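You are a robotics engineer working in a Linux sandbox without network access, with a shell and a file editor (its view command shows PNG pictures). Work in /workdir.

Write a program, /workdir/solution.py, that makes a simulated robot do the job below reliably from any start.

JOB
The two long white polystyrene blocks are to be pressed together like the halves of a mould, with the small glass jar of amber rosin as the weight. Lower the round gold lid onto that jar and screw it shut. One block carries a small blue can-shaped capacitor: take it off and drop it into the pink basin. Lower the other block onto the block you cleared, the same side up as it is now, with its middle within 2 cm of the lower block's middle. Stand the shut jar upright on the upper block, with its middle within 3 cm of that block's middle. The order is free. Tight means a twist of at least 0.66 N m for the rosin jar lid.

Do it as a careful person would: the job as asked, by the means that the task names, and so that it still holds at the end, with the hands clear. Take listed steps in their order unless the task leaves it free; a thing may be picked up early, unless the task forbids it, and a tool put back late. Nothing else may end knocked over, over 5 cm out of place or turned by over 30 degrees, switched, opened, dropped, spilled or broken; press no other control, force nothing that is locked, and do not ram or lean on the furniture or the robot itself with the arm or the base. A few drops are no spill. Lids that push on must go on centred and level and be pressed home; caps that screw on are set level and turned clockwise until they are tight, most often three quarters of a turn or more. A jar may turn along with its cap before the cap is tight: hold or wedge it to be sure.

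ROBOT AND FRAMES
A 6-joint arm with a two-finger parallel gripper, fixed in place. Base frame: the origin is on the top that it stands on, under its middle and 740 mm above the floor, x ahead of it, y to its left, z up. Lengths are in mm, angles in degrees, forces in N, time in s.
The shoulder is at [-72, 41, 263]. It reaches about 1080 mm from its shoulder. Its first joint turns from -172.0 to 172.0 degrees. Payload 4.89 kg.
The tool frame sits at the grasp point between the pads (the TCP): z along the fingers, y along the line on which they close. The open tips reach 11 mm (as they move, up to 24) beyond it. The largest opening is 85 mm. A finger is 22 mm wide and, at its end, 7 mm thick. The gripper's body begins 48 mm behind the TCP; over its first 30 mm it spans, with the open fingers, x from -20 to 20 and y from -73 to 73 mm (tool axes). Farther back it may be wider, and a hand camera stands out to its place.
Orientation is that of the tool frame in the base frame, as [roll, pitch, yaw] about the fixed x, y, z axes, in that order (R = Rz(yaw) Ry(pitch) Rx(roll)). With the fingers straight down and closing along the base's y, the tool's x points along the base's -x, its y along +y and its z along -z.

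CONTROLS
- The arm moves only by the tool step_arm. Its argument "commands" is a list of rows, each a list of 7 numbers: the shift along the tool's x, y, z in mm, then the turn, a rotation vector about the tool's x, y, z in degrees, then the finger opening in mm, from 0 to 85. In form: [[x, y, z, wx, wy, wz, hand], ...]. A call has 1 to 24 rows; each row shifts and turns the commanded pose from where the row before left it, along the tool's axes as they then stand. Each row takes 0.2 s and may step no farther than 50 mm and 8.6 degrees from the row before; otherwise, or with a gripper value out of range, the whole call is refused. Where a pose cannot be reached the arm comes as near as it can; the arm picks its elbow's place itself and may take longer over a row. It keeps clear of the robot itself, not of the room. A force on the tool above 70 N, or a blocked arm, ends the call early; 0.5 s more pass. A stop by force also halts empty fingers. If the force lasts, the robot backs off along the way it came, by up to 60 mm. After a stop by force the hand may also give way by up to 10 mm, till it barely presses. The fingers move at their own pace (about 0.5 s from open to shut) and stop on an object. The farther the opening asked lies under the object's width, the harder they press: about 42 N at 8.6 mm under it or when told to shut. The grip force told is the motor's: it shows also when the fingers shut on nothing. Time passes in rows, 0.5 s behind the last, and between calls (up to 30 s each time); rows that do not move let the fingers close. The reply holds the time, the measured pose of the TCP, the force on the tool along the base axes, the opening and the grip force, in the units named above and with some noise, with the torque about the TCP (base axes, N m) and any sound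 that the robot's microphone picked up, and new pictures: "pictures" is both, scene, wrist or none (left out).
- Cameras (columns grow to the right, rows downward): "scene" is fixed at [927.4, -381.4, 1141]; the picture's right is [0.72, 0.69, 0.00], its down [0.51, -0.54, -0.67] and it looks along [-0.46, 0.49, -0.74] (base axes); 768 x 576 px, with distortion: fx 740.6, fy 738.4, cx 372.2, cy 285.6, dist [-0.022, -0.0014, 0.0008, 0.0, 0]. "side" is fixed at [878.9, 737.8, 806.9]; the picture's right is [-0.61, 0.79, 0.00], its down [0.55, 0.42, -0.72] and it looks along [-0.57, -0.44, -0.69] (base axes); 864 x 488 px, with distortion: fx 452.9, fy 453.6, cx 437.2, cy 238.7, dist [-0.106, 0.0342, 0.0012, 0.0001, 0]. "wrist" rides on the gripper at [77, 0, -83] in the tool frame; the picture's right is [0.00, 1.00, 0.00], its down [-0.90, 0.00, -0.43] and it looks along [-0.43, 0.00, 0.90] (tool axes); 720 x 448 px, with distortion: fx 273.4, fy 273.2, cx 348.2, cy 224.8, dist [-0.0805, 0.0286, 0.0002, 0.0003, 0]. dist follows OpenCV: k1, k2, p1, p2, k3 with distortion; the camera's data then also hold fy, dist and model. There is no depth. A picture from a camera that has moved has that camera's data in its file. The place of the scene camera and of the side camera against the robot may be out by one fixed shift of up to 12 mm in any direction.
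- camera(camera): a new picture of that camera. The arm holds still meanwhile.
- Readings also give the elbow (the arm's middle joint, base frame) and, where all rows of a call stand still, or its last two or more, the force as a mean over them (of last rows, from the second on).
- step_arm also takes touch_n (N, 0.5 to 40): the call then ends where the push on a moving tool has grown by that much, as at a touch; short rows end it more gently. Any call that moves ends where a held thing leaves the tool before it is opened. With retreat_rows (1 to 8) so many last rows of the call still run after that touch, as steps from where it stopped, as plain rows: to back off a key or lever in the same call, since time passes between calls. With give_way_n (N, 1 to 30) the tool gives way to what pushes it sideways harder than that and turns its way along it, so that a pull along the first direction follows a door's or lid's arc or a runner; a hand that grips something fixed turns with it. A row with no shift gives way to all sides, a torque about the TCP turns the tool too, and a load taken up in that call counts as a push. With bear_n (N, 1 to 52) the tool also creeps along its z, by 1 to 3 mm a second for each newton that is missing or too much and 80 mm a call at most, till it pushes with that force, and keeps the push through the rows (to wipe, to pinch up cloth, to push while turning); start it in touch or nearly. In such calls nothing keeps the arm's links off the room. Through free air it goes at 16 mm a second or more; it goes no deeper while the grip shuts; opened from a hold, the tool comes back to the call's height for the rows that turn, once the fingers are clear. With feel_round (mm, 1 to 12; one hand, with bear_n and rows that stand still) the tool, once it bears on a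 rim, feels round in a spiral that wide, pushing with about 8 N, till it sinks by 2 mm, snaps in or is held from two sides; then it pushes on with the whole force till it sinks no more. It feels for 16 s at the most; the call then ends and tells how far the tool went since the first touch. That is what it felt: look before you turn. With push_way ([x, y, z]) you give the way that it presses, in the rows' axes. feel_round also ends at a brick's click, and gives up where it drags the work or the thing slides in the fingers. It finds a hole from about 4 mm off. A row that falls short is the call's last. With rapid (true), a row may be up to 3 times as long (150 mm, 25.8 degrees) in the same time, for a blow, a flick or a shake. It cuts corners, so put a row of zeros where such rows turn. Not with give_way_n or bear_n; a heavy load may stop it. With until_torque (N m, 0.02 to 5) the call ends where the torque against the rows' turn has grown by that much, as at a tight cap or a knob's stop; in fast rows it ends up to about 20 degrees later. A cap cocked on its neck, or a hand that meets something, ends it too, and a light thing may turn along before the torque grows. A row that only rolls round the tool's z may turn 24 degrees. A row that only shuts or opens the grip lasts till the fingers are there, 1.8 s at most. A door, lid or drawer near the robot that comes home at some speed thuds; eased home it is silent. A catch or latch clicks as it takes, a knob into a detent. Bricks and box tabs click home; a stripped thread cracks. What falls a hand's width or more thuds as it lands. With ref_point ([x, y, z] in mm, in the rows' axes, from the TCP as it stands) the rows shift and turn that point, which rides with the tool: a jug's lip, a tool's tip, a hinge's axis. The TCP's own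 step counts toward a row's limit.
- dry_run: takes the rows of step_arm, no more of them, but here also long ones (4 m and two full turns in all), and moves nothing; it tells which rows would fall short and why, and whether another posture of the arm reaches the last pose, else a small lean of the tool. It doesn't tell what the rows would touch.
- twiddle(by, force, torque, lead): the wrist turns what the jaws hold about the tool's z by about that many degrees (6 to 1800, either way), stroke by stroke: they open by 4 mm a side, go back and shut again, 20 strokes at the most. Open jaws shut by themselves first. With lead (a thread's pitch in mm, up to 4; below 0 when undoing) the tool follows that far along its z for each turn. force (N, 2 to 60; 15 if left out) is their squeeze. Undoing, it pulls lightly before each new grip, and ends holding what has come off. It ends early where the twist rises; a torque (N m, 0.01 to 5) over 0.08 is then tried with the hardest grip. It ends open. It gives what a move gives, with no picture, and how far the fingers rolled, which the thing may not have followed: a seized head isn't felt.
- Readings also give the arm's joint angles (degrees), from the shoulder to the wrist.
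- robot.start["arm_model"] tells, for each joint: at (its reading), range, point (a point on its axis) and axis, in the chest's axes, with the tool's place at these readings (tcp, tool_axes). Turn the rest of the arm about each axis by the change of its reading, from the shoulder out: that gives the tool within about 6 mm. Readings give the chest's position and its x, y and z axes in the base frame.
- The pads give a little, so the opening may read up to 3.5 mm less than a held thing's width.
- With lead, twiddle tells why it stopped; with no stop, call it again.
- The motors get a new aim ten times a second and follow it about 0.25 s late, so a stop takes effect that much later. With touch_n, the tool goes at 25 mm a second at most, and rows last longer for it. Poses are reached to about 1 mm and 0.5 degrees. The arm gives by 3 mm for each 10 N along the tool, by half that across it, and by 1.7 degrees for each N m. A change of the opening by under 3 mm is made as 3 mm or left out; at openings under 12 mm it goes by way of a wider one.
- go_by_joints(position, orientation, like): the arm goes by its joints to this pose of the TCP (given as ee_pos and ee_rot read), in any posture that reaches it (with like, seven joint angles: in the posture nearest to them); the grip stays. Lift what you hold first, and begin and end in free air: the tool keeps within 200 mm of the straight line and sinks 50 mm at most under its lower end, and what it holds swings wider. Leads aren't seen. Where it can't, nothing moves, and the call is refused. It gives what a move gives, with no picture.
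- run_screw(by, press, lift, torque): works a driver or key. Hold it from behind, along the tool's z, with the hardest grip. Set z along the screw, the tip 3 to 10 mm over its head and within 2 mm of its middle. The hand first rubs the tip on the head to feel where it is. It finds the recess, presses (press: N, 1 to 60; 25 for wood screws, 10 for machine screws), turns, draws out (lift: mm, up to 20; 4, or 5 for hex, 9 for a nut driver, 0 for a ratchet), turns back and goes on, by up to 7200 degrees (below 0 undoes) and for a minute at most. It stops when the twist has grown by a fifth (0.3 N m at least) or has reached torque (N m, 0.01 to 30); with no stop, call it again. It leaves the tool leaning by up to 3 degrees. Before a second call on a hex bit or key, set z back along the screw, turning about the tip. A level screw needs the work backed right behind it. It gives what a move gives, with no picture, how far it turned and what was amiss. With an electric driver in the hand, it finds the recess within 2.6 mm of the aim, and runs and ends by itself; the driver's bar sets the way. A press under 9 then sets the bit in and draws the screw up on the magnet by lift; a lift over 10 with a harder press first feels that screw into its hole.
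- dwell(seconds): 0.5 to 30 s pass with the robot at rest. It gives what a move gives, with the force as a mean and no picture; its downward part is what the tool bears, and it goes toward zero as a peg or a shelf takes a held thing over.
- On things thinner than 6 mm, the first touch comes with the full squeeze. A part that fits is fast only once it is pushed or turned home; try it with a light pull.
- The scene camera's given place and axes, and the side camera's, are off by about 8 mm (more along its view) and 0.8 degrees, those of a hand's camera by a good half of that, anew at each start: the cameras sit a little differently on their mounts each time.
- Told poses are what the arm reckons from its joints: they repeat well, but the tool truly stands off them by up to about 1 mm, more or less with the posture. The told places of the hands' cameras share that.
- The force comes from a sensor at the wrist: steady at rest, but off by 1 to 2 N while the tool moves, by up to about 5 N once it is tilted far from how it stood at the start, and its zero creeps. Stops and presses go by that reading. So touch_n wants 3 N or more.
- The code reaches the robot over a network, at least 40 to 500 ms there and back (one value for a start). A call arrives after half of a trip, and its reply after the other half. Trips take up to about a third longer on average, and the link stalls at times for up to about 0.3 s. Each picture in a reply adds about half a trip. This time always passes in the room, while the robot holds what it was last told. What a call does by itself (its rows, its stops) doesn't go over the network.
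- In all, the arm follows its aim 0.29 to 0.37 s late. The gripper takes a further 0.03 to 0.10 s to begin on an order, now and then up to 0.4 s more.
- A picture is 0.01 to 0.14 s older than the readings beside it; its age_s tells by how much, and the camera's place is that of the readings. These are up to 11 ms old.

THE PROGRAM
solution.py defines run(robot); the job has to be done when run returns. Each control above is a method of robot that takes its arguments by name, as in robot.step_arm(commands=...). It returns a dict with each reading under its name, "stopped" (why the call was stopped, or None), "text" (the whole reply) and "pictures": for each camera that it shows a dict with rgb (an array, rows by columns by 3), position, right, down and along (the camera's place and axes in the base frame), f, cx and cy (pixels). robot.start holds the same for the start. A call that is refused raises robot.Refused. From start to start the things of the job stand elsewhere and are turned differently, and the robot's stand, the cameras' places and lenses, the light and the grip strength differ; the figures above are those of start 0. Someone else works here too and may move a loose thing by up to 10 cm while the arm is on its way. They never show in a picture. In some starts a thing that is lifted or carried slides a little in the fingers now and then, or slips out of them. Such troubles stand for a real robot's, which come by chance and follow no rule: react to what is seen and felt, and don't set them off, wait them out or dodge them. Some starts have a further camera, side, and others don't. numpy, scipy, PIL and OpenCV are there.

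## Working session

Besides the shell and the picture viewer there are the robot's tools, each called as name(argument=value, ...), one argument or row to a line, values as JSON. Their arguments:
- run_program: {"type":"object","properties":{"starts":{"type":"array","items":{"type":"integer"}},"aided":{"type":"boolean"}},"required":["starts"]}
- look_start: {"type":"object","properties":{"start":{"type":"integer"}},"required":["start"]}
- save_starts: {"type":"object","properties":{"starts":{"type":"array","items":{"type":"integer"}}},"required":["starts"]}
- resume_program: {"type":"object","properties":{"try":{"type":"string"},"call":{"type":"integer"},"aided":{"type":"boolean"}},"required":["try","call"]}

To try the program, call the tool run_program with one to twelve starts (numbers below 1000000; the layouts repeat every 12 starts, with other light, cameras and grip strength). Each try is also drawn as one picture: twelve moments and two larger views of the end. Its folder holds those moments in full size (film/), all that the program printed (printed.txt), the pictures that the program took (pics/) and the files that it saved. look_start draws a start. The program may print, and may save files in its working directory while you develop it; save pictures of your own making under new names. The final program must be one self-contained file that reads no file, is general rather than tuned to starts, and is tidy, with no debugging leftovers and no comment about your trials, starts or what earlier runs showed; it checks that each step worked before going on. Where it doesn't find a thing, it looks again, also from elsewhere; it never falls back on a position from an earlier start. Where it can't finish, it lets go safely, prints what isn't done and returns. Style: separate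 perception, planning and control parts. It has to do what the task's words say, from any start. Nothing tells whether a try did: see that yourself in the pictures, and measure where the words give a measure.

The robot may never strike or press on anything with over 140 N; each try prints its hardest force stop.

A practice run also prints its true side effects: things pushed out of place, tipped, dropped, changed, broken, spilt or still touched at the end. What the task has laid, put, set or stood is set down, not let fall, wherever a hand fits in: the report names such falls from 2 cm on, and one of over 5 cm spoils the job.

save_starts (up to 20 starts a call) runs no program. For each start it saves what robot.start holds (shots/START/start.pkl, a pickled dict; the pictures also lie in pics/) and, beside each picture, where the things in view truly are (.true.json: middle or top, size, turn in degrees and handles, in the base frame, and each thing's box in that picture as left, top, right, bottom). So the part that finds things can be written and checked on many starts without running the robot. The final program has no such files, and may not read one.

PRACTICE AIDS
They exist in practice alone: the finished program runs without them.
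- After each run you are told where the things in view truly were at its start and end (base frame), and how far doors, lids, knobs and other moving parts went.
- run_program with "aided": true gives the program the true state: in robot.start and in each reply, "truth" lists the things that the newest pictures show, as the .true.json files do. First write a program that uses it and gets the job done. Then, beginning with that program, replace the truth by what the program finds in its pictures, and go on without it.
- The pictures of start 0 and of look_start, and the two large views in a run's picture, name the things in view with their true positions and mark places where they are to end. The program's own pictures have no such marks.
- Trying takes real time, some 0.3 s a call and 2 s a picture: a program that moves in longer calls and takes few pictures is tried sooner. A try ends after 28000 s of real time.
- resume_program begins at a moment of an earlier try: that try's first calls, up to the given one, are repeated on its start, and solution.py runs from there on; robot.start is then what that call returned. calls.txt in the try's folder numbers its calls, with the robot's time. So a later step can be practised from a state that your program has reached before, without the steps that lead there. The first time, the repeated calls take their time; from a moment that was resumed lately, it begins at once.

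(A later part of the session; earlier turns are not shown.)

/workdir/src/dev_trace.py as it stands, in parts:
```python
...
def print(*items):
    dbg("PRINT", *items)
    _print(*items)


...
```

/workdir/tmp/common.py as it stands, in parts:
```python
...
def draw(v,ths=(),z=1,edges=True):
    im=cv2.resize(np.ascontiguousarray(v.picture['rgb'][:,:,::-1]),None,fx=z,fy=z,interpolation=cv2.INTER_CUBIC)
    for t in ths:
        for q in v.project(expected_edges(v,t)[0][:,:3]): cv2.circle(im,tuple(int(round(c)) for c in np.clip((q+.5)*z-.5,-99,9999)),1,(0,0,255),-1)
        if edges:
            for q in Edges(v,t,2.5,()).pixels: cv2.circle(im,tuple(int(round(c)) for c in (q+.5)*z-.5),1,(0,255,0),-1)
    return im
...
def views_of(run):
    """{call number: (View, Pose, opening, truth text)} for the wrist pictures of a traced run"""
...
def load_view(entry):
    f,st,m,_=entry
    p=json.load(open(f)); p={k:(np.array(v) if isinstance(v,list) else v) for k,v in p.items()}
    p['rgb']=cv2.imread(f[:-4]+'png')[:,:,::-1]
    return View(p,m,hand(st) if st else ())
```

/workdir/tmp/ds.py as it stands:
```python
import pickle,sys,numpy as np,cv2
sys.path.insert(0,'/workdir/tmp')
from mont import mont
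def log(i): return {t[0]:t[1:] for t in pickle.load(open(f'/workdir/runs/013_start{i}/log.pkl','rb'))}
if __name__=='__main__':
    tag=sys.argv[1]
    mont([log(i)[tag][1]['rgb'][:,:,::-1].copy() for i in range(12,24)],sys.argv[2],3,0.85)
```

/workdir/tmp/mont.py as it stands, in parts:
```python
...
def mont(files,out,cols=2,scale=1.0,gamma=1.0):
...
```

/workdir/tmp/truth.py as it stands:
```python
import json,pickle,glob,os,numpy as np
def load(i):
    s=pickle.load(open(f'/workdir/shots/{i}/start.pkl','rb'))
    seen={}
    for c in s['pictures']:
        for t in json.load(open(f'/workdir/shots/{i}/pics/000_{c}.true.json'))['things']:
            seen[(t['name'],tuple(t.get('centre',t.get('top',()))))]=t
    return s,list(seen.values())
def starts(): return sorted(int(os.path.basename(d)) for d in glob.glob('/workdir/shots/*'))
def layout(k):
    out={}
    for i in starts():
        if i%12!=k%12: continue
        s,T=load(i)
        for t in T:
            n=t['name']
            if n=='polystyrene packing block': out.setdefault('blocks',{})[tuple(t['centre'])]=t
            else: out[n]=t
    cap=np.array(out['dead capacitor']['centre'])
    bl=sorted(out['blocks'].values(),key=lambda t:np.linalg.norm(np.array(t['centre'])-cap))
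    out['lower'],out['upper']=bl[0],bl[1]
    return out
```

```bash
cd /workdir; cat src/2_planning.py src/3_control.py
```

```text
# ======================================================================================
# Planning
# ======================================================================================

class Reach:
    """What the arm can reach, and the ways between poses that keep it in one posture."""
    SIDE_STEP, ARM, WRIST, TOOL = 133.5, 817.0, 100.0, 242.0
    ROLL_LIMIT, NEAREST = 165.0, 260.0

    def __init__(self, start):
        joints = np.array(start["arm_model"]["point"]) + start["chest position"]
        self.foot, self.shoulder_height = joints[0, :2], joints[1, 2]

    def solve(self, pose):
        """The angles of the first and the last joint, and how much farther the arm could stretch."""
        x, y, z = pose.axes.T
        wrist = pose.point - self.TOOL * z - at_height(self.foot, self.shoulder_height)
        aside = math.asin(self.SIDE_STEP / max(distance(wrist[:2], 0), self.SIDE_STEP))
        swing = bearing(wrist) - math.degrees(aside)
        link = np.cross(z, at_height(direction(swing + 90), 0))
        link /= distance(link, 0)
        forearm_end = wrist - self.WRIST * link
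        stretch = math.hypot(forearm_end[:2] @ direction(swing), forearm_end[2])
        return swing, bearing([-link @ x, link @ y]), self.ARM - stretch

    def roll(self, pose):
        return self.solve(pose)[1]

    def allows(self, pose, spare=28.0):
        _, roll, left = self.solve(pose)
        return (left >= spare and abs(roll) <= self.ROLL_LIMIT
                and distance(pose.xy, self.foot) > self.NEAREST)

    def rolled_to(self, pose, roll):
        """The same upright pose, with the last joint at this angle."""
        return replace(pose, heading=self.solve(pose)[0] + 180 - roll)

    def drawn_in(self, pose, spare=20.0):
        """The pose, brought towards the arm's foot as far as needed to be reached."""
        inward = direction(bearing(self.foot - pose.xy))
        for _ in range(6):
            pose = replace(pose, xy=pose.xy + inward * max(0.0, spare - self.solve(pose)[2]))
        return pose

    def route(self, start, goal, step):
        """Poses from start to goal, in an arc round the foot, without winding the wrist up."""
        (swing_a, roll_a, spare_a), (swing_b, roll_b, spare_b) = self.solve(start), self.solve(goal)
        turn = swing_b - swing_a - (roll_b - roll_a)
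        turn += wrap(goal.heading - start.heading - turn)
        ends = np.array([[distance(pose.xy, self.foot), bearing(pose.xy - self.foot), pose.z,
                          heading, pose.lean]
                         for pose, heading in ((start, start.heading), (goal, start.heading + turn))])
        span = ends[1] - ends[0]
        length = math.hypot(span[0], math.radians(span[1]) * ends[:, 0].max(), span[2])
        count = max(1, math.ceil(length / step), math.ceil(math.hypot(span[3], span[4]) / 8))
        return [self.drawn_in(Pose(self.foot + radius * direction(angle), *rest),
                              min(spare_a, spare_b, 20.0))
                for radius, angle, *rest in np.linspace(*ends, count + 1)[1:]]


@dataclass(frozen=True)
class Grip:
    """How a kind of thing is taken."""
    tips: float         # height of the shut fingertips over its underside
    openings: tuple     # openings to come down with, the preferred one first
    hover: float        # how far over the grasp the last look is taken


GRIPS = {
    CAN: Grip(8.0, (55.0, 42.0), 70.0),
    LYING_CAN: Grip(3.0, (50.0, 38.0), 100.0),
    JAR: Grip(6.0, (84.0, 76.0), 100.0),
    SHUT_JAR: Grip(6.0, (84.0, 76.0), 120.0),
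    LID: Grip(0.3, (68.0, 64.0), 95.0),
    BLOCK: Grip(56.0, (82.0, 74.0, 68.0), 175.0),
}


@dataclass(frozen=True)
class Hold:
    """A thing in the hand: where it stood, and the hand's pose, when it was gripped."""
    name: str
    thing: Thing
    pose: Pose
    opening: float      # the opening that lets it go

    def offset(self, heading):
        return turned(self.thing.xy - self.pose.xy, heading - self.pose.heading)

    def thing_at(self, pose):
        return Thing(self.thing.kind, pose.xy + self.offset(pose.heading),
                     self.thing.z + pose.z - self.pose.z,
                     self.thing.yaw + pose.heading - self.pose.heading)

    def pose_for(self, xy, z, heading):
        """The hand's pose that puts the thing's underside at xy and z."""
        return Pose(xy - self.offset(heading), self.pose.z + z - self.thing.z, heading, self.pose.lean)


def hand_points(pose, opening):
    return np.vstack([solid.samples() for solid in hand_solids(pose, opening)])


class Planner:
    """Chooses grasps, spots and travel heights that keep clear of all that the scene holds."""
    CLUTTER_HEIGHT = 70.0       # allowed for over parts of the bench that are not bare
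    TRAVEL_MARGIN = 18.0

    def __init__(self, scene, reach):
        self.scene, self.reach = scene, reach

    def room(self):
        return self.scene.bare.room(self.scene.others("basin"))

    def merit(self, pose, opening, name, room):
        """How well the hand fits in at a pose; None if it would touch something."""
        if not self.reach.allows(pose):
            return None
        points = hand_points(pose, opening)
        gap = min((thing.solid.gap(points).min() for thing in self.scene.others(name)
                   if thing.top > points[:, 2].min() + 1), default=99.0)
        if gap < 4:
            return None
        low = points[points[:, 2] < self.CLUTTER_HEIGHT, :2]
        bare = np.minimum(self.scene.bare.lookup(room, low), 12).mean() if len(low) else 12
        return min(gap, 25) + bare

    def grasps(self, thing, lean):
        """Every way to take a thing at this lean, as (pose, opening, cost)."""
        grip = GRIPS[thing.kind]
        z = (thing.z + grip.tips + tip_reach(thing.kind.width) * math.cos(math.radians(lean))
             + PAD_HALF_WIDTH * abs(math.sin(math.radians(lean))))
        headings = (thing.yaw, thing.yaw + 180) if thing.kind.half_length else range(0, 360, 15)
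        shifts = (0, -35, 35, -70, 70) if thing.kind is BLOCK else (0,)
        for heading, shift, (rank, opening) in itertools.product(
                headings, shifts, enumerate(grip.openings)):
            pose = Pose(thing.xy + shift * direction(thing.yaw), z, heading, lean)
            yield pose, opening, 5 * rank + 0.3 * abs(shift) + 0.02 * abs(self.reach.roll(pose))

    def grasp(self, name, failed=()):
        """The best pose and opening for taking a thing, leaning only as far as the reach needs."""
        thing, room = self.scene.things[name], self.room()
        for size in (0, 10, 15, 20, 25, 30):
            options = []
            for lean in {size, -size}:
                for pose, opening, cost in self.grasps(thing, lean):
                    merit = self.merit(pose, opening, name, room)
                    if merit is not None:
                        cost += 30 * sum(distance(pose.xy, other.xy) < 15
                                         and abs(wrap(pose.heading - other.heading, 180)) < 35
                                         for other in failed)
                        options.append((merit - cost, pose, opening))
            if options:
                return max(options, key=lambda option: option[0])[1:]
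        raise Setback(f"there is no room to grip the {name}")

    def release(self, hold, spots, z, headings=range(0, 360, 15)):
        """The best pose for letting a held thing go at height z, on the first spot that allows it."""
        room = self.room()
        for xy in spots:
            options = []
            for heading in headings:
                pose = hold.pose_for(xy, z, heading)
                merit = self.merit(pose, hold.opening, hold.name, room)
                if merit is not None:
                    turn = abs(self.reach.roll(pose) - self.reach.roll(hold.pose))
                    options.append((merit - 0.02 * turn, pose))
            if options:
                return max(options, key=lambda option: option[0])[1]
        raise Setback(f"there is no room to set the {hold.name} down")

    def slack(self, name, kind, xy, turning):
        """By how much spots on the bench exceed what a thing needs to be worked on there.

        It needs bare wood under it, an upright hand over it and room for the fingers; for
        turning, also room for the hand to go all the way round.
        """
        hand = hand_points(Pose(np.zeros(2), SHUT_JAR.height, 0.0), 72.0)
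        radius = distance(xy, self.reach.foot)
        own = [self.scene.things[name]] if name in self.scene.things else []
        room = self.scene.bare.room(self.scene.others("basin", name) + own)
        slacks = [self.scene.bare.lookup(room, xy) - kind.radius - (16 if turning else 6),
                  self.reach.ARM + 65 - radius, radius - self.reach.NEAREST - 100]
        for other in self.scene.others(name):
            level_with = hand[hand[:, 2] < other.top + 10, :2] if turning else hand[:0, :2]
            needed = distance(level_with, 0).max(initial=kind.radius + 14) + 6
            slacks.append(other.gap(xy) - needed)
        return np.min(slacks, axis=0)

    def free_spots(self, name, thing, turning):
        """Spots close to a thing where it could be worked on, the best first."""
        cells = self.scene.bare.cells
        slack = self.slack(name, thing.kind, cells, turning)
        merit = (slack > 2) * (100 + np.minimum(slack, 20) - 0.1 * distance(cells, thing.xy))
        return [cells[index] for index in peaks(merit, 4, 30)]

    def travel_height(self, start, goal, opening, hold):
        """The lowest height of the TCP at which the hand and its load clear all on their way."""
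        room = None if self.scene.bare is None else self.room()
        height = 0.0
        for pose in [start] + self.reach.route(start, goal, 20):
            pose = replace(pose, z=0.0)
            points = hand_points(pose, opening)
            if hold:
                points = np.vstack([points, hold.thing_at(pose).solid.samples()])
            under = np.full(len(points), self.CLUTTER_HEIGHT)
            if room is not None:
                under[self.scene.bare.lookup(room, points[:, :2]) > 4] = 0.0
            for thing in self.scene.things.values():
                near = thing.gap(points[:, :2]) < self.TRAVEL_MARGIN
                under[near] = np.maximum(under[near], thing.top)
            height = max(height, np.max(under - points[:, 2]) + self.TRAVEL_MARGIN)
        return height

    def viewpoint(self, xy, z, heading=None):
        """An upright pose over xy, or as near as the arm gets; by default it looks outwards."""
        pose = self.reach.drawn_in(Pose(np.asarray(xy, float), z, 0.0), 35)
        roll = 0.0 if heading is None else self.reach.roll(replace(pose, heading=heading))
        return self.reach.rolled_to(pose, np.clip(roll, -155, 155))

    def hover(self, thing, grasp):
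        """Where to take the last look before a grasp.

        With the wrist rolled far round, the shiny lid shows reflections that hide its rim.
        """
        pose = grasp.raised(GRIPS[thing.kind].hover)
        if thing.kind in (LID, SHUT_JAR) and not pose.lean:
            pose = self.reach.rolled_to(pose, np.clip(self.reach.roll(pose), -60, 60))
            pose = replace(pose, z=max(pose.z, self.travel_height(pose, pose, 85.0, None)))
        return pose

    def basin_heading(self):
        """Over the basin, the hand's camera faces the blocks, away from what stands behind it."""
        basin = self.scene.things["basin"]
        heading = bearing(self.scene.blocks()[0].xy - basin.xy)
        return self.viewpoint(basin.xy, BASIN.height, heading).heading

    def near_side(self, block):
        """The direction across a block towards the arm's side of it."""
        inward = bearing(self.reach.foot - block.xy)
        return inward + wrap(block.yaw + 90 - inward, 180)

    def calibration_poses(self, block):
        """Views of a block from two heights and three sides; the last looks past it, outwards."""
        across = self.near_side(block)
        return [self.viewpoint(block.xy - out * direction(across), z, across + turn)
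                for turn, z, out in ((90, 340, 0), (90, 235, 0), (0, 340, 0), (-90, 235, 0),
                                     (-90, 300, 90), (0, 240, 70))]


# ======================================================================================
# Control
# ======================================================================================

class Arm:
    """Moves the tool by rows and tells what it feels."""
    SQUEEZE = 9.0       # opening asked under a thing's width for the full grip
    # Row by row: share of the depth, turn, and how far the fingers have closed.
    STROKE = ((0, 1, 0), (0.3, 0, 0), (0.3, 0, 5), (0.3, 0, 10), (0.034, 15, 15), (0.033, 24, 15),
              (0.033, 24, 15))

    def __init__(self, robot, reach):
        self.robot, self.reach = robot, reach
        self.state = robot.start
        self.order = min(85.0, robot.start["opening"])

    @property
    def axes(self):
        return Rotation.from_euler("xyz", self.state["ee_rot"], degrees=True).as_matrix()

    @property
    def pose(self):
        _, y, z = self.axes.T
        heading = bearing(y) + 90
        lean = math.degrees(math.asin(z[:2] @ direction(heading)))
        return Pose(np.array(self.state["ee_pos"][:2]), self.state["ee_pos"][2], heading, lean)

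    @property
    def opening(self):
        return float(np.clip(self.state["opening"], 0, 85))

    @property
    def holding(self):
        return self.state["grasp_force"] > 8 and self.opening > self.order + 1

    def picture(self, camera):
        return self.robot.camera(camera=camera)["pictures"][camera]

    def send(self, rows, **options):
        """Run rows until one is stopped; returns why, or None."""
        for first in range(0, len(rows), 24):
            commands = [[float(value) for value in row] for row in rows[first:first + 24]]
            try:
                self.state = self.robot.step_arm(commands=commands, **options)
            except self.robot.Refused as refusal:
                raise Setback(f"a move was refused: {refusal}") from refusal
            if self.state["stopped"]:
                return self.state["stopped"]
        return None

    def rows_through(self, poses):
        point, axes, rows = self.pose.point, self.axes, []
        for pose in poses:
            turn = Rotation.from_matrix(axes.T @ pose.axes).as_rotvec(degrees=True)
            parts = max(1, math.ceil(distance(pose.point, point) / 49), math.ceil(distance(turn, 0) / 8.5))
            for _ in range(parts):
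                rows.append([*(axes.T @ (pose.point - point)) / parts, *turn / parts, self.order])
                axes = axes @ Rotation.from_rotvec(turn / parts, degrees=True).as_matrix()
            point = pose.point
        return rows

    def move(self, *waypoints, step=40.0):
        """Go through free air."""
        poses = [self.pose]
        for waypoint in waypoints:
            poses += self.reach.route(poses[-1], waypoint, step)
        stopped = self.send(self.rows_through(poses[1:]))
        if stopped:
            raise Setback(f"a move was cut short ({stopped})")

    def settle(self, goal, within=0.5):
        """Take up what a move has left over."""
        for _ in range(3):
            if distance(self.pose.point, goal.point) < within:
                return
            self.move(goal, step=5.0)
        if distance(self.pose.point, goal.point) > 4:
            raise Setback("the arm did not reach its pose")

    def feel_down(self, goal, force=4.0):
        """Go down to goal, slowly at the end; returns whether something was touched first."""
        start = self.pose
        slow = goal.raised(min(9.0, start.z - goal.z))
        poses = self.reach.route(start, slow, 5.0) + self.reach.route(slow, goal, 1.5)
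        return bool(self.send(self.rows_through(poses), touch_n=force))

    def rise(self, lift, step=20.0):
        self.move(self.pose.raised(lift), step=step)

    def rest(self, rows=3, **options):
        return self.send([[0, 0, 0, 0, 0, 0, self.order]] * rows, **options)

    def weigh(self):
        """The load on the tool, from the sensor's own zero."""
        self.rest(5)
        return -self.state["contact_force"][2]

    def set_opening(self, opening):
        if abs(opening - self.order) > 0.1 or abs(opening - self.opening) > 3:
            self.order = opening
            self.rest(3)

    def grip(self, kind):
        self.set_opening(kind.width - self.SQUEEZE)
        return self.holding and -4 < self.opening - kind.width < 3

    def feel_round(self):
        """Circle with a light press until the held lid drops over the neck on whose rim it lies."""
        self.rest(3, bear_n=8, feel_round=4)
        dbg("feel", self.state["stopped"])  #DBG
        self.unload()

    def run_down(self):
        """Turn the gripped lid clockwise under a light press; returns whether it met its seat."""
        self.rest(3, bear_n=8)
        rows = [[0, 0, 0, 0, 0, turn, self.order] for turn in [3] * 3 + [10] * 18]
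        stopped = self.send(rows, bear_n=17, until_torque=0.13) or ""
        self.unload()
        return "torque grew" in stopped

    def unload(self):
        """Back off until the tool no longer presses."""
        for _ in range(4):
            press = self.state["contact_force"][2]
            if press < 6:
                return
            self.send([[0, 0, -press / 5, 0, 0, 0, self.order]] * 2)

    def pressing_rows(self, steps):
        """Rows for steps of (depth, turn, opening) that lean against the arm's bending outwards."""
        swing, axes, rows = self.reach.solve(self.pose)[0], self.axes, []
        for depth, turn, opening in steps:
            outward, across = (axes.T @ at_height(direction(swing + a), 0) for a in (0, 90))
            spin = 0.04 * depth * across + [0, 0, turn]
            rows.append([*depth * ([0, 0, 1] - 0.1 * outward), *spin, opening])
            axes = axes @ Rotation.from_rotvec(spin, degrees=True).as_matrix()
        return rows

    def press_and_twist(self, depth, torque):
        """With the fingertips on a lid, press it by aiming depth mm lower, turn it and lift off.

        The press holds the jar still on the bench; the fingers close as it grows, or it would
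        fold them up. Returns whether the lid took the torque, and the press that was reached:
        infinite if it was more than the arm allows, None if the stroke tells nothing of it.
        """
        steps = [(share * depth, turn, self.order - shut) for share, turn, shut in self.STROKE]
        self.order = steps[-1][2]
        stopped = self.send(self.pressing_rows(steps), until_torque=torque, rapid=True) or ""
        folded = self.opening > LID.width - 10
        press = None
        if "limit" in stopped:
            press = math.inf
        elif not stopped and self.state["torque"][2] > 0.25:
            press = self.state["contact_force"][2]
        dbg("twist", round(depth, 1), torque, "inf" if "limit" in stopped else self.state["contact_force"][2], self.state["torque"][2], self.opening, stopped[11:40])  #DBG
        if folded:
            self.order = 85.0
        back = 0 if stopped else depth / 2
        self.send(self.pressing_rows([(-back, 0, self.order)] * 2) + [[0, 0, -15, 0, 0, 0, self.order]])
        self.unload()
        return "torque grew" in stopped and not folded, press
```

```bash
cd /workdir; cat src/4_job.py; cat build.sh; cat tmp/faults1.py
```

```text
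# ======================================================================================
# The job
# ======================================================================================

LOWER, UPPER, CAPACITOR = "lower block", "upper block", "capacitor"
OVERVIEW_HEIGHT = 340.0
TIGHT_TORQUES = [0.72] * 4 + [0.69] * 5     # stroke by stroke; 0.66 is needed
FULL_PRESS = 67.5           # on the lid; the jar then bears over 0.7 N m before it turns along
TIP_OPENING = 47.0          # sets the fingertips just inside the lid's rim
CAN_AREA = 120.0            # the least that the capacitor covers in the basin, in square mm
RESTING_LID = 35.4          # height of the lid's underside when it lies on the jar's neck


class Job:
    """The steps of the job; each looks first, so that it can be taken up again after a setback."""

    def __init__(self, robot):
        self.robot = robot
        self.reach = Reach(robot.start)
        self.arm = Arm(robot, self.reach)
        self.scene = Scene()
        self.things = self.scene.things
        self.planner = Planner(self.scene, self.reach)
        self.kinds = {LOWER: [BLOCK], UPPER: [BLOCK], CAPACITOR: [CAN, LYING_CAN],
                      "jar": [JAR], "lid": [LID], "basin": [BASIN]}
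        self.last_seen = {}         # where to begin the search for a thing that is lost
        self.failed_grasps = []
        self.hold = None
        self.litter = math.inf      # area covered in the basin before the capacitor went in

    # ---- moving and looking ----------------------------------------------------------

    def travel(self, goal):
        """Go up, across and down to a pose in free air."""
        start = self.arm.pose
        waypoints = []
        if distance(start.xy, goal.xy) > 6 or abs(wrap(start.heading - goal.heading)) > 4:
            height = self.planner.travel_height(start, goal, self.arm.opening, self.hold)
            if not self.hold:
                height += 25
            if height > start.z:
                waypoints.append(self.reach.drawn_in(replace(start, z=height), 8))
            if height > goal.z:
                waypoints.append(replace(goal, z=height))
        self.arm.move(*waypoints, goal, step=30.0 if self.hold else 45.0)
        self.check_hold()

    def view(self):
        screens = hand_solids(self.arm.pose, self.arm.opening)[:5]
        if self.hold:
            screens.append(self.hold.thing_at(self.arm.pose).solid)
        return View(self.arm.picture("wrist"), self.scene.mount, screens)

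    def lose(self, name, xy):
        self.things.pop(name, None)
        self.last_seen[name] = xy

    def search_poses(self, name):
        """Where to look for a thing: where it was, where the fixed cameras put it, then all round."""
        if name in self.last_seen:
            pose = self.planner.viewpoint(self.last_seen[name], 280.0)
            yield from (pose, self.reach.rolled_to(pose, 110.0))
        known = [thing.xy for thing in self.scene.blocks()]
        near = known + list(self.last_seen.values())
        cameras = [camera for camera in self.robot.start["pictures"] if camera != "wrist"]
        pictures = [self.arm.picture(camera) for camera in cameras + ["wrist"]]
        places = [lead.xy for lead in leads(pictures, self.kinds[name][0])
                  if all(distance(xy, lead.xy) > 100 for xy in known)
                  and (not near or min(distance(near, lead.xy)) < 600)][:3]
        centre = near[0] if near else np.array(self.robot.start["ee_pos"][:2])
        for xy in places + [centre] + list(centre + circle(270.0, 6)):
            if distance(xy, self.reach.foot) > self.reach.NEAREST + 30:
                yield self.planner.viewpoint(xy, OVERVIEW_HEIGHT)

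    def search(self, name):
        for pose in self.search_poses(name):
            self.travel(pose)
            view = self.view()
            self.scene.follow(view)
            if self.scene.seek([view], name, self.kinds[name], pose.xy, 400):
                return
        raise Setback(f"the {name} is nowhere to be seen")

    def examine(self, name, vantage):
        """See a thing from the pose that vantage gives for it, following it if it was moved.

        A search farther afield is made only with an empty hand. If that finds the thing just
        where it was missed, it is only the vantage that shows it badly.
        """
        missed = None
        for _ in range(5):
            if name not in self.things:
                self.search(name)
            before = self.things[name]
            self.travel(vantage(before))
            view = self.view()
            if name in self.scene.follow(view):
                if before.close_to(self.things[name]):
                    return view
            elif missed and missed.close_to(before):
                return view
            elif self.hold:
                raise Setback(f"the {name} is not where it was")
            else:
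                missed = before
                self.lose(name, before.xy)
        raise Setback(f"the {name} could not be seen clearly")

    # ---- taking and setting down -----------------------------------------------------

    def check_hold(self):
        if self.hold and not self.arm.holding:
            name, self.hold = self.hold.name, None
            self.lose(name, self.arm.pose.xy)
            raise Setback(f"the {name} slipped out of the fingers")

    def take(self, name):
        """Look at a thing from just over it, come down round it and grip it."""
        def grasp():
            return self.planner.grasp(name, self.failed_grasps)

        self.arm.set_opening(85.0)
        self.examine(name, lambda thing: self.planner.hover(thing, grasp()[0]))
        thing = self.things[name]
        pose, opening = grasp()
        self.arm.order = opening
        self.travel(pose.raised(thing.kind.height - GRIPS[thing.kind].tips + 25))
        self.arm.settle(replace(pose, z=self.arm.pose.z), 1.0)
        if thing.kind is LID:
            blocked = self.reach_round_lid(pose, opening)
        else:
            blocked = self.arm.feel_down(pose)
        if blocked or not self.arm.grip(thing.kind):
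            self.failed_grasps.append(pose)
            self.arm.set_opening(opening)
            raise Setback(f"the fingers did not get round the {name}")
        pose = self.arm.pose
        along = direction(pose.heading)
        centred = replace(thing, xy=pose.xy + along * (along @ (thing.xy - pose.xy)))
        if thing.kind.half_length:
            centred = replace(centred, yaw=pose.heading)
        self.hold = Hold(name, centred, pose, opening)
        del self.things[name]

    def reach_round_lid(self, pose, opening):
        """The lid is so flat that the tips must find the bench; returns whether they were blocked."""
        swing = tip_reach(LID.width) - tip_reach(opening) + GRIPS[LID].tips
        touched = self.arm.feel_down(pose.raised(-swing - 3))
        if self.arm.pose.z > pose.z - swing + 3.5:
            return True
        self.arm.rise(swing if touched else swing + 3)
        return False

    def lower_onto(self, pose, early=22.0, force=5.0):
        """Carry the held thing over pose and lower it until it is borne.

        That may be early by so many mm, since it may have slid down in the fingers.
        """
        self.travel(pose.raised(early + 8))
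        self.arm.settle(pose.raised(early + 8))
        touched = self.arm.feel_down(pose.raised(-4), force)
        self.check_hold()
        if not touched or self.arm.pose.z > pose.z + early:
            raise Setback(f"the {self.hold.name} did not come to rest where it should")

    def let_go(self, z):
        """Open the fingers on a thing that now stands at height z, and lift them clear of it."""
        hold, self.hold = self.hold, None
        self.things[hold.name] = replace(hold.thing_at(self.arm.pose), z=z)
        self.arm.set_opening(hold.opening)
        self.arm.rise(hold.thing.kind.height - GRIPS[hold.thing.kind].tips + 30)

    def shift_to_free_spot(self, name, turning):
        self.take(name)
        spots = self.planner.free_spots(name, self.hold.thing, turning)
        self.lower_onto(self.planner.release(self.hold, spots, 0.0))
        self.let_go(0.0)

    def free_hand(self):
        """Put back what is held, or set it down where it is, and lift the hand clear."""
        self.arm.unload()
        if self.hold:
            try:
                self.arm.rest()
                self.check_hold()
                hold = self.hold
                self.arm.rise(15)
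                self.lower_onto(hold.pose)
                self.let_go(hold.thing.z)
            except Setback:
                if self.hold:
                    hold, self.hold = self.hold, None
                    self.arm.feel_down(replace(self.arm.pose, z=hold.pose.z - hold.thing.z - 3))
                    self.arm.set_opening(hold.opening)
                    self.lose(hold.name, self.arm.pose.xy)
        pose = self.arm.pose
        if pose.z < 270:
            self.arm.move(self.reach.drawn_in(replace(pose, z=270.0), 8))

    # ---- the steps -------------------------------------------------------------------

    def survey(self):
        """Find the things, and find from them how the hand camera truly sits."""
        self.arm.set_opening(85.0)
        for name in (LOWER, UPPER):
            if name not in self.things:
                if not self.scene.seek([self.view()], name, [BLOCK], self.arm.pose.xy, 400):
                    self.search(name)
        for _ in range(2):
            view = self.examine(LOWER, lambda block: self.planner.viewpoint(block.xy, block.top + 200))
            if self.scene.seek([view], CAPACITOR, [CAN], self.things[LOWER].xy, 135):
                if self.things[CAPACITOR].z and self.things[LOWER].gap(self.things[CAPACITOR].xy) < 5:
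                    break
                del self.things[CAPACITOR]
            self.things[LOWER], self.things[UPPER] = self.things[UPPER], self.things[LOWER]
        else:
            raise Setback("neither block shows the capacitor")

        views = []
        for pose in self.planner.calibration_poses(self.things[LOWER]):
            self.travel(pose)
            views.append(self.view())
            self.scene.follow(views[-1])
        for name in ("jar", "lid"):
            self.scene.seek(views, name, self.kinds[name], self.things[LOWER].xy, 450)
        mount, agreement = calibrate(views, self.scene.others(CAPACITOR, "basin"))
        dbg("mount", np.round(mount, 2), round(agreement, 2), list(self.things))  #DBG
        if agreement < 0.8:
            raise Setback("the views of the things do not agree")
        self.scene.mount = mount
        self.scene.bare = BareMap(self.things[LOWER].xy)
        for view in views:
            self.scene.follow(view)
        for name in ("jar", "lid", "basin"):
            if name not in self.things:
                self.search(name)

    def look_into_basin(self):
        def vantage(basin):
            heading = self.planner.basin_heading()
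            return self.planner.viewpoint(basin.xy - 25 * direction(heading), 300.0, heading)

        self.arm.order = 85.0
        view = self.examine("basin", vantage)
        return basin_contents(view, self.things["basin"])

    def drop_into_basin(self, spot):
        """Let the held capacitor go just over the basin's floor, at spot from its middle."""
        heading = self.planner.basin_heading()
        for _ in range(3):
            self.travel(self.hold.pose_for(self.things["basin"].xy, BASIN.height + 60, heading))
            self.scene.follow(self.view())
            pose = self.hold.pose_for(self.things["basin"].xy + spot, 18.0, heading)
            self.travel(pose.raised(BASIN.height))
            self.arm.feel_down(pose)
            self.check_hold()
            if self.arm.pose.z < pose.z + 30:
                self.hold, self.last_seen[CAPACITOR] = None, pose.xy
                self.arm.set_opening(CAN.width + 14)
                self.arm.rise(BASIN.height + 40, 40.0)
                return
        raise Setback("the hand does not get down into the basin")

    def clear_block(self):
        """Take the capacitor off its block and drop it into the basin from low down."""
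        litter, spot = self.look_into_basin()
        if CAPACITOR in self.things:
            self.litter = litter
        if litter < self.litter + CAN_AREA:
            self.take(CAPACITOR)
            self.drop_into_basin(spot)
            litter, _ = self.look_into_basin()
        dbg("litter", self.litter, litter)  #DBG
        if litter < self.litter + CAN_AREA:
            raise Setback("the capacitor is not to be seen in the basin")

    def jar_has_room(self):
        jar = self.things["jar"]
        return jar.z == 0 and self.planner.slack("jar", jar.kind, jar.xy, turning=True) > -4

    def make_room_for_jar(self, vantage):
        """See the jar, and bring it to where the upright hand can turn on it, if need be."""
        for _ in range(3):
            self.arm.order = 85.0
            self.examine("jar", vantage)
            if self.jar_has_room():
                return
            self.shift_to_free_spot("jar", turning=True)
        raise Setback("the jar has no room round it")

    def seat_lid(self, pose):
        """Lower the held lid to pose on the jar; returns whether it went over the neck."""
        self.travel(pose.raised(22))
        lid_alone = self.arm.weigh()
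        self.kinds["jar"] = [JAR, SHUT_JAR]
        self.lower_onto(pose, early=14.0, force=3.5)
        touch = self.arm.pose.z
        dbg("lid on", np.round(self.arm.pose.point - pose.point, 1))  #DBG
        if touch > pose.z + 2:
            self.arm.feel_round()
            dbg("lid on", np.round(self.arm.pose.point - pose.point, 1))  #DBG
        if self.arm.pose.z < max(pose.z + 2, touch - 4):
            return True
        # The hand also stays high if the lid has slid down in it; seated, the lid lifts the jar.
        borne = self.arm.pose
        self.arm.rise(12)
        return self.arm.weigh() > lid_alone + 0.6 and self.arm.feel_down(borne.raised(-4))

    def screw_lid_on(self):
        """Take the lid, lower it onto the jar's neck and run it down to its seat."""
        if "lid" not in self.things:
            self.search("lid")
        if self.planner.grasp("lid")[0].lean:
            self.shift_to_free_spot("lid", turning=False)
        self.take("lid")
        if abs(self.hold.pose.lean) > 3:
            raise Setback("the lid is out of the upright hand's reach")

        for _ in range(3):
            self.examine("jar", lambda jar: self.reach.rolled_to(
                Pose(jar.xy, 125.0, 0.0), -100.0).camera_over())
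            if not self.jar_has_room():
                raise Setback("the jar has been moved to where it cannot be shut")
            jar = self.things["jar"]
            pose = self.hold.pose_for(jar.xy, RESTING_LID, self.arm.pose.heading)
            if self.seat_lid(pose) and self.arm.run_down():
                dbg("run down", round(wrap(pose.heading - self.arm.pose.heading)), round(self.arm.pose.z - pose.z, 1))  #DBG
                self.hold, self.last_seen["lid"] = None, jar.xy
                self.things["jar"] = replace(jar, kind=SHUT_JAR)
                self.arm.set_opening(76.0)
                self.arm.rise(30)
                return
        raise Setback("the lid does not drop over the jar's neck")

    def shut_jar(self):
        def above(jar):
            return self.planner.viewpoint(jar.xy, jar.top + 170)

        self.make_room_for_jar(above)
        if self.things["jar"].kind is JAR:
            self.screw_lid_on()
            self.examine("jar", above)
        if self.things["jar"].kind is JAR:
            raise Setback("the lid is not on the jar")
        self.kinds["jar"] = [SHUT_JAR]
        self.things.pop("lid", None)

    def twist_lid(self, depth, torque):
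        """Set the fingertips on the lid for one stroke; see Arm.press_and_twist."""
        def on_lid(jar):
            return self.reach.rolled_to(Pose(jar.xy, jar.top + tip_reach(TIP_OPENING), 0.0), -30.0)

        self.make_room_for_jar(lambda jar: on_lid(jar).raised(80))
        pose = on_lid(self.things["jar"])
        self.arm.order = TIP_OPENING
        self.arm.move(pose.raised(10), step=25.0)
        self.arm.settle(pose.raised(10), 0.8)
        if not self.arm.feel_down(pose.raised(-7)) or abs(self.arm.pose.z - pose.z) > 3:
            raise Setback("the lid does not sit level on the jar")
        dbg("top", round(self.arm.pose.z - pose.z, 1))  #DBG
        return self.arm.press_and_twist(depth, torque)

    def tighten(self):
        """Twist the lid under a press just short of the arm's limit, and prove the torque."""
        stretch = distance(self.things["jar"].xy, self.reach.foot) if "jar" in self.things else 0.0
        depth = 0.95 * FULL_PRESS * (0.09 + 0.0006 * stretch)
        for torque in TIGHT_TORQUES:
            tight, press = self.twist_lid(depth, torque)
            if tight:
                return
            if press:
                depth *= np.clip(FULL_PRESS / press, 0.955, 1.05)
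        raise Setback("the jar turns along before the lid is tight")

    def stack_offset(self):
        """How far the upper block is from the middle of the lower; infinite if it is not on it."""
        lower, upper = self.things.get(LOWER), self.things.get(UPPER)
        if lower and upper and upper.z == lower.top:
            return distance(lower.xy, upper.xy)
        return math.inf

    def examine_stack(self):
        """From the side, where the lower block shows even under the upper."""
        def vantage(block):
            across = self.planner.near_side(block)
            return self.planner.viewpoint(block.xy + 115 * direction(across), 355.0, across)

        self.examine(LOWER, vantage)
        if UPPER in self.things and self.things[UPPER].z > 0:
            self.examine(UPPER, vantage)

    def stack_blocks(self):
        """Lower the free block onto the cleared one."""
        def on_top(lower):
            return self.planner.release(self.hold, [lower.xy], lower.top, (lower.yaw, lower.yaw + 180))

        def beside(lower):
            """Far enough to one side for the held block not to hide the lower."""
            pose = on_top(lower).raised(34)
            return replace(pose, xy=pose.xy + 190 * direction(self.planner.near_side(lower)))

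        self.examine_stack()
        if self.stack_offset() > 10:
            self.take(UPPER)
            self.examine(LOWER, beside)
            self.lower_onto(on_top(self.things[LOWER]))
            self.let_go(self.things[LOWER].top)
            self.arm.order = 85.0
            self.examine_stack()
            dbg("stack", self.stack_offset())  #DBG
        if self.stack_offset() > 10:
            raise Setback("the upper block does not sit on the middle of the lower")

    def weigh_down(self):
        """Stand the shut jar on the middle of the upper block."""
        def on_top(block):
            return self.planner.release(self.hold, [block.xy], block.top, (block.yaw + 90, block.yaw - 90))

        self.take("jar")
        self.examine(UPPER, lambda block: on_top(block).raised(60).camera_over())
        self.lower_onto(on_top(self.things[UPPER]))
        self.let_go(self.things[UPPER].top)
        self.arm.order = 85.0
        self.examine("jar", lambda jar: self.planner.viewpoint(
            jar.xy, jar.top + 120, self.arm.pose.heading).camera_over())
        jar, upper = self.things["jar"], self.things[UPPER]
        dbg("end", distance(jar.xy, upper.xy), jar.z, self.stack_offset())  #DBG
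        if jar.z != upper.top or distance(jar.xy, upper.xy) > 15:
            raise Setback("the jar does not stand on the middle of the upper block")

    def attempt(self, step, tries=6):
        """Take a step, again after each setback; returns whether it worked."""
        for _ in range(tries):
            try:
                step()
                return True
            except Setback as setback:
                print(f"{step.__name__}: {setback}")
                try:
                    self.free_hand()
                except Setback as second:
                    print(f"freeing the hand: {second}")
        return False


def run(robot):
    job = Job(robot)
    steps = [(job.survey, "finding the things", []),
             (job.clear_block, "dropping the capacitor into the basin", [job.survey]),
             (job.shut_jar, "putting the lid on the jar", [job.survey]),
             (job.tighten, "proving the lid tight", [job.shut_jar]),
             (job.stack_blocks, "stacking the blocks", [job.clear_block]),
             (job.weigh_down, "standing the jar on the blocks", [job.shut_jar, job.stack_blocks])]
    done = []
    for step, _, needs in steps:
        if all(need in done for need in needs) and job.attempt(step):
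            done.append(step)
    left = [what for step, what, _ in steps if step not in done]
    print("Not done: " + "; ".join(left) + "." if left else "The job is done.")
#!/bin/sh
# build.sh [out]   final build;   DEV=1 build.sh   with the call trace
cd /workdir
if [ -n "$DEV" ]; then cat src/[0-9]*.py src/dev_trace.py > ${1:-solution.py}
else cat src/[0-9]*.py | grep -v '#DBG$' > ${1:-solution.py}; fi
exit 0
FAULTS.update({0:[("capacitor","move",2)], 1:[("capacitor","move",5)], 2:[("capacitor","move",4)], 3:[("capacitor","move",3)],
 4:[("lid","move",3)], 5:[("lid","move",5)], 6:[("lid","feel_down",0)], 7:[("upper block","move",3)], 8:[("upper block","move",5)],
 9:[("upper block","feel_down",0)], 10:[("capacitor","move",6)], 11:[("lid","move",6)]})
```

```bash
cd /workdir; ./build.sh; ls runs | tail -20; cat runs/042_start157/printed.txt | head -40; ls runs/042_start157/pics | head -80; cat tmp/common.py; cat tmp/d.py
```

```text
041_start143
041_start144
041_start145
041_start146
041_start147
041_start148
041_start149
041_start150
042_start156
042_start157
042_start158
042_start159
042_start160
042_start161
042_start162
042_start163
042_start164
042_start165
042_start166
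042_start167
clear_block: a move was cut short (the held thing left the tool (INJECTED))
clear_block: the capacitor is not to be seen in the basin
clear_block: there is no room to grip the capacitor
clear_block: there is no room to grip the capacitor
clear_block: there is no room to grip the capacitor
clear_block: there is no room to grip the capacitor
Not done: dropping the capacitor into the basin; stacking the blocks; standing the jar on the blocks.
000_scene.json
000_scene.png
000_side.json
000_side.png
000_wrist.json
000_wrist.png
001_wrist.json
001_wrist.png
002_wrist.json
002_wrist.png
004_wrist.json
004_wrist.png
007_wrist.json
007_wrist.png
009_wrist.json
009_wrist.png
012_wrist.json
012_wrist.png
014_wrist.json
014_wrist.png
017_wrist.json
017_wrist.png
019_wrist.json
019_wrist.png
021_wrist.json
021_wrist.png
023_scene.json
023_scene.png
024_side.json
024_side.png
025_wrist.json
025_wrist.png
027_wrist.json
027_wrist.png
030_wrist.json
030_wrist.png
032_wrist.json
032_wrist.png
043_wrist.json
043_wrist.png
046_wrist.json
046_wrist.png
048_wrist.json
048_wrist.png
055_wrist.json
055_wrist.png
064_wrist.json
064_wrist.png
066_wrist.json
066_wrist.png
068_wrist.json
068_wrist.png
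071_wrist.json
071_wrist.png
073_wrist.json
073_wrist.png
075_wrist.json
075_wrist.png
078_wrist.json
078_wrist.png
080_wrist.json
080_wrist.png
094_wrist.json
094_wrist.png
097_wrist.json
097_wrist.png
113_wrist.json
113_wrist.png
120_wrist.json
120_wrist.png
134_wrist.json
134_wrist.png
136_wrist.json
136_wrist.png
143_wrist.json
143_wrist.png
150_wrist.json
150_wrist.png
157_wrist.json
157_wrist.png
import sys,pickle,time,os
os.system('/workdir/build.sh /workdir/tmp/sol.py')
sys.path.insert(0,'/workdir/tmp')
from sol import *
import sol
from truth import load
from ds import log,mont
TR=pickle.load(open('/workdir/tmp/truth.pkl','rb'))
np.set_printoptions(precision=1,sign="+",floatmode="fixed",suppress=True,linewidth=170)
def hand(st):
    R=Rotation.from_euler('xyz',st['ee_rot'],degrees=True).as_matrix(); w=st['opening']/2; t=11
    B=[((0,0,-63),(20,73,15))]+[b for s in(-1,1) for b in (((0,s*(w+4),t-19),(11,4,19)),((0,s*(w+12),t-50),(14,14,12)))]
    return [Solid(R@np.array(c)+st['ee_pos'],R,np.array(h,float)) for c,h in B]
def wview(entry,mount=np.zeros(6)):
    st,p,T=entry; return View(p,mount,hand(st))
def things(i):
    T=TR[i%12]; y=T['yaw']+90
    return dict(lower=Thing(BLOCK,T['lower'],0,y),upper=Thing(BLOCK,T['upper'],0,y),jar=Thing(JAR,T['jar']),lid=Thing(LID,T['lid']),can=Thing(CAN,T['cap'],90),basin=Thing(BASIN,T['basin']))
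def draw(v,ths=(),z=1,edges=True):
    im=cv2.resize(np.ascontiguousarray(v.picture['rgb'][:,:,::-1]),None,fx=z,fy=z,interpolation=cv2.INTER_CUBIC)
    for t in ths:
        for q in v.project(expected_edges(v,t)[0][:,:3]): cv2.circle(im,tuple(int(round(c)) for c in np.clip((q+.5)*z-.5,-99,9999)),1,(0,0,255),-1)
        if edges:
            for q in Edges(v,t,2.5,()).pixels: cv2.circle(im,tuple(int(round(c)) for c in (q+.5)*z-.5),1,(0,255,0),-1)
    return im
import json,glob,re
def mount_of(run):
    for l in open(f'/workdir/runs/{run}/trace.txt'):
        if l.startswith('#') and 'mount' in l: m=np.array([float(x) for x in l.split('[')[1].split(']')[0].split()])
    return m
def views_of(run):
    """{call number: (View, Pose, opening, truth text)} for the wrist pictures of a traced run"""
    files=sorted(glob.glob(f'/workdir/runs/{run}/pics/*_wrist.json'),key=lambda f:int(f.split('/')[-1].split('_')[0]))[1:]
    out={}; k=0; st=None; m=np.zeros(6)
    for l in open(f'/workdir/runs/{run}/trace.txt'):
        if l.startswith('#'):
            if 'mount' in l: m=np.array([float(x) for x in l.split('[')[1].split(']')[0].split()])
            continue
        g=re.search(r'p=(\[.*?\]) r=(\[.*?\]).* o=([\d.]+)',l)
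        if g: st=dict(ee_pos=eval(g[1]),ee_rot=eval(g[2]),opening=float(g[3]))
        elif ': wrist' in l:
            if k<len(files): out[int(l.split()[0])]=(files[k],st,m,l.split(': ',1)[1].strip())
            k+=1
    return out
def load_view(entry):
    f,st,m,_=entry
    p=json.load(open(f)); p={k:(np.array(v) if isinstance(v,list) else v) for k,v in p.items()}
    p['rgb']=cv2.imread(f[:-4]+'png')[:,:,::-1]
    return View(p,m,hand(st) if st else ())
from common import *
def crop(v,t,z=4,half=45):
    s=fit(v,t,8); im=draw(v,[s.thing],z)
    c=((v.project(at_height(t.xy,t.top))+.5)*z).astype(int); h=half*z+60
    im=cv2.copyMakeBorder(im,h,h,h,h,cv2.BORDER_CONSTANT)[c[1]:c[1]+2*h,c[0]:c[0]+2*h]
    print('in_sight %.2f support %.2f'%(s.in_sight,s.support),s.thing.xy-t.xy)
    return np.ascontiguousarray(im)
if __name__=='__main__':
  ims=[]
  for run,c,t in [('036_start135',95,Thing(SHUT_JAR,np.array([424.,487]))),('036_start125',100,Thing(SHUT_JAR,np.array([791.,87]))),('036_start137',89,Thing(SHUT_JAR,np.array([789.,92]))),
     ('036_start127',81,Thing(LID,np.array([677.,-555]))),('036_start127',93,Thing(LID,np.array([677.,-555]))),('036_start127',68,Thing(LID,np.array([686.,-757])))]:
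    V=views_of(run); c=min(V,key=lambda k:abs(k-c)); print(run,c,V[c][1])
    ims.append(crop(load_view(V[c]),t))
  mont(ims,'/workdir/tmp/m.png',3)
```

```bash
cd /workdir; cat src/dev_trace.py; cat runs/042_start166/printed.txt | head -40
```

```text
# ---- development trace (not part of the final program) ----
import inspect as _inspect
import time as _time
_run = run


_FILE = []


def dbg(*items):
    if _FILE:
        _FILE[0].write("#   " + " ".join(map(str, items)) + "\n")
        _FILE[0].flush()


_print = print


def print(*items):
    dbg("PRINT", *items)
    _print(*items)


FAULTS = {}
_JOB = []
_init = Job.__init__


def _new_init(self, robot):
    _init(self, robot)
    _JOB[:] = [self]


Job.__init__ = _new_init
_JARS = [(448, 497), (197, 737), (960, 105), (421, 481), (469, 532), (786, 93), (459, 583), (590, -715), (563, 404), (813, 58), (113, 644), (791, -95)]


def _fault(traced, commands, options):
    """FAULTS[layout] = list of [thing, function on the stack, row]: the fingers open at that row."""
    if not FAULTS or not _JOB or not _JOB[0].hold:
        return None
    if not hasattr(traced, "faults"):
        t = traced.start["truth"]
        t = t["things"] if isinstance(t, dict) else t
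        jar = [x["centre"][:2] for x in t if x["name"] == "rosin jar"][0]
        traced.faults = [list(f) for f in FAULTS.get(int(np.argmin(distance(_JARS, jar))), [])]
    names = [f.function for f in _inspect.stack(0)]
    for f in traced.faults:
        if f[0] == _JOB[0].hold.name and f[1] in names:
            traced.faults.remove(f)
            k = min(f[2], len(commands))
            dbg("FAULT", f)
            return commands[:k] + [r[:6] + [85.0] for r in (commands[k:k + 1] + [[0.0] * 7] * 3)[:3]]


class _Traced:
    def __init__(self, robot):
        self._robot, self.start, self.Refused = robot, robot.start, robot.Refused
        self._n = 0
        self._file = open("trace.txt", "w")
        self._cpu = _time.process_time()
        _FILE[:] = [self._file]

    def _note(self, text):
        names = [f.function for f in _inspect.stack(0)[2:] if f.filename.endswith("solution.py")]
        names = [n for n in names if n not in ("send", "picture", "attempt", "run", "<lambda>")]
        cpu = _time.process_time() - self._cpu
        self._n += 1
        self._file.write(f"{self._n:3d} cpu{cpu:4.1f} {'>'.join(names[::-1])}: {text}\n")
        self._file.flush()
        self._cpu = _time.process_time()

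    def step_arm(self, commands, **options):
        fault = _fault(self, commands, options)
        if fault:
            commands = fault
        r = self._robot.step_arm(commands=commands, **options)
        if fault:
            r["stopped"] = "the held thing left the tool (INJECTED)"
        self._note(f"t={r['time_s']} n={len(commands)} {options or ''} p={r['ee_pos']} r={r['ee_rot']} F={r['contact_force']} "
                   f"Tz={r['torque'][2]} o={r['opening']}/{r['grasp_force']} {(r['stopped'] or '')[:50]}"
                   + (" SOUND " + str(r.get('sound') or r.get('sounds') or r.get('heard')) if ('sound' in r['text'] or 'heard' in r['text'] or 'thud' in r['text']) else ""))
        return r

    def camera(self, camera):
        r = self._robot.camera(camera=camera)
        truth = r.get("truth")
        text = camera
        if truth:
            things = truth["things"] if isinstance(truth, dict) else truth
            text += " " + "; ".join(f"{t['name'][:9]} {t.get('centre')} y{t.get('yaw')} t{t.get('tilt')}" for t in things
                                    if any(k in t['name'] for k in ('jar', 'capac', 'block', 'basin')))
        self._note(text)
        return r


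def run(robot):
    _run(_Traced(robot))
clear_block: a move was cut short (the held thing left the tool (INJECTED))
clear_block: there is no room to grip the capacitor
clear_block: there is no room to grip the capacitor
clear_block: there is no room to grip the capacitor
clear_block: there is no room to grip the capacitor
clear_block: there is no room to grip the capacitor
Not done: dropping the capacitor into the basin; stacking the blocks; standing the jar on the blocks.
```

```bash
cd /workdir/tmp; grep -n "litter\|look_into_basin.*wrist" ../runs/042_start157/trace.txt | cut -c1-260; grep -h "litter" ../runs/041_*/trace.txt; cat > e1.py <<'E'
from common import *
V=views_of('042_start157')
ks=[k for k in V if 0]
import re
ks=[int(l.split()[0]) for l in open('/workdir/runs/042_start157/trace.txt') if 'look_into_basin' in l and ': wrist' in l]
print(ks)
ims=[draw(load_view(V[k])) for k in ks[:4]]
mont(ims,'/workdir/tmp/m.png',2)
E
python e1.py
```

```text
26: 25 cpu 0.0 clear_block>look_into_basin>examine>view: wrist rosin jar [197.0, 737.0, 21.0] y1.0 t0; dead capa [0.0, 670.0, 108.0] y-90.0 t0; scrap bas [295.0, 410.0, 52.0] y-90.0 t0; polystyre [0.0, 410.0, 45.0] y-90.0 t0; polystyre [0.0, 670.0, 45.0] y-90.
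38: 35 cpu 0.0 clear_block>look_into_basin>examine>view: wrist rosin jar [197.0, 737.0, 21.0] y1.0 t0; dead capa [71.0, 607.0, 13.0] y-177.0 t90; scrap bas [295.0, 410.0, 52.0] y-90.0 t0; polystyre [0.0, 410.0, 45.0] y-90.0 t0; polystyre [0.0, 670.0, 45.0] y-9
54: 51 cpu 0.0 clear_block>look_into_basin>examine>view: wrist rosin jar [197.0, 737.0, 21.0] y1.0 t0; dead capa [281.0, 380.0, 16.0] y48.0 t90; scrap bas [295.0, 410.0, 52.0] y-90.0 t0; polystyre [0.0, 410.0, 45.0] y-90.0 t0; polystyre [0.0, 670.0, 45.0] y-90
55:#   litter 3768.0 3824.0
58: 53 cpu 0.0 clear_block>look_into_basin>examine>view: wrist rosin jar [197.0, 737.0, 21.0] y1.0 t0; dead capa [281.0, 380.0, 16.0] y48.0 t90; scrap bas [295.0, 410.0, 52.0] y-90.0 t0; polystyre [0.0, 410.0, 45.0] y-90.0 t0; polystyre [0.0, 670.0, 45.0] y-90
63: 57 cpu 0.0 clear_block>look_into_basin>examine>view: wrist rosin jar [197.0, 737.0, 21.0] y1.0 t0; dead capa [281.0, 380.0, 16.0] y48.0 t90; scrap bas [295.0, 410.0, 52.0] y-90.0 t0; polystyre [0.0, 410.0, 45.0] y-90.0 t0; polystyre [0.0, 670.0, 45.0] y-90
66: 59 cpu 0.0 clear_block>look_into_basin>examine>view: wrist rosin jar [197.0, 737.0, 21.0] y1.0 t0; dead capa [281.0, 380.0, 16.0] y48.0 t90; scrap bas [295.0, 410.0, 52.0] y-90.0 t0; polystyre [0.0, 410.0, 45.0] y-90.0 t0; polystyre [0.0, 670.0, 45.0] y-90
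69: 61 cpu 0.0 clear_block>look_into_basin>examine>view: wrist rosin jar [197.0, 737.0, 21.0] y1.0 t0; dead capa [281.0, 380.0, 16.0] y48.0 t90; scrap bas [295.0, 410.0, 52.0] y-90.0 t0; polystyre [0.0, 410.0, 45.0] y-90.0 t0; polystyre [0.0, 670.0, 45.0] y-90
#   litter 3768.0 4048.0
#   litter 3780.0 4068.0
#   litter 3700.0 4000.0
#   litter 3792.0 4080.0
#   litter 3616.0 3924.0
#   litter 3820.0 4184.0
#   litter 3788.0 4128.0
#   litter 3628.0 3920.0
#   litter 3816.0 4060.0
#   litter 3776.0 4092.0
#   litter 3592.0 3880.0
#   litter 3784.0 4100.0
[25, 35, 51, 53, 57, 59, 61]
```

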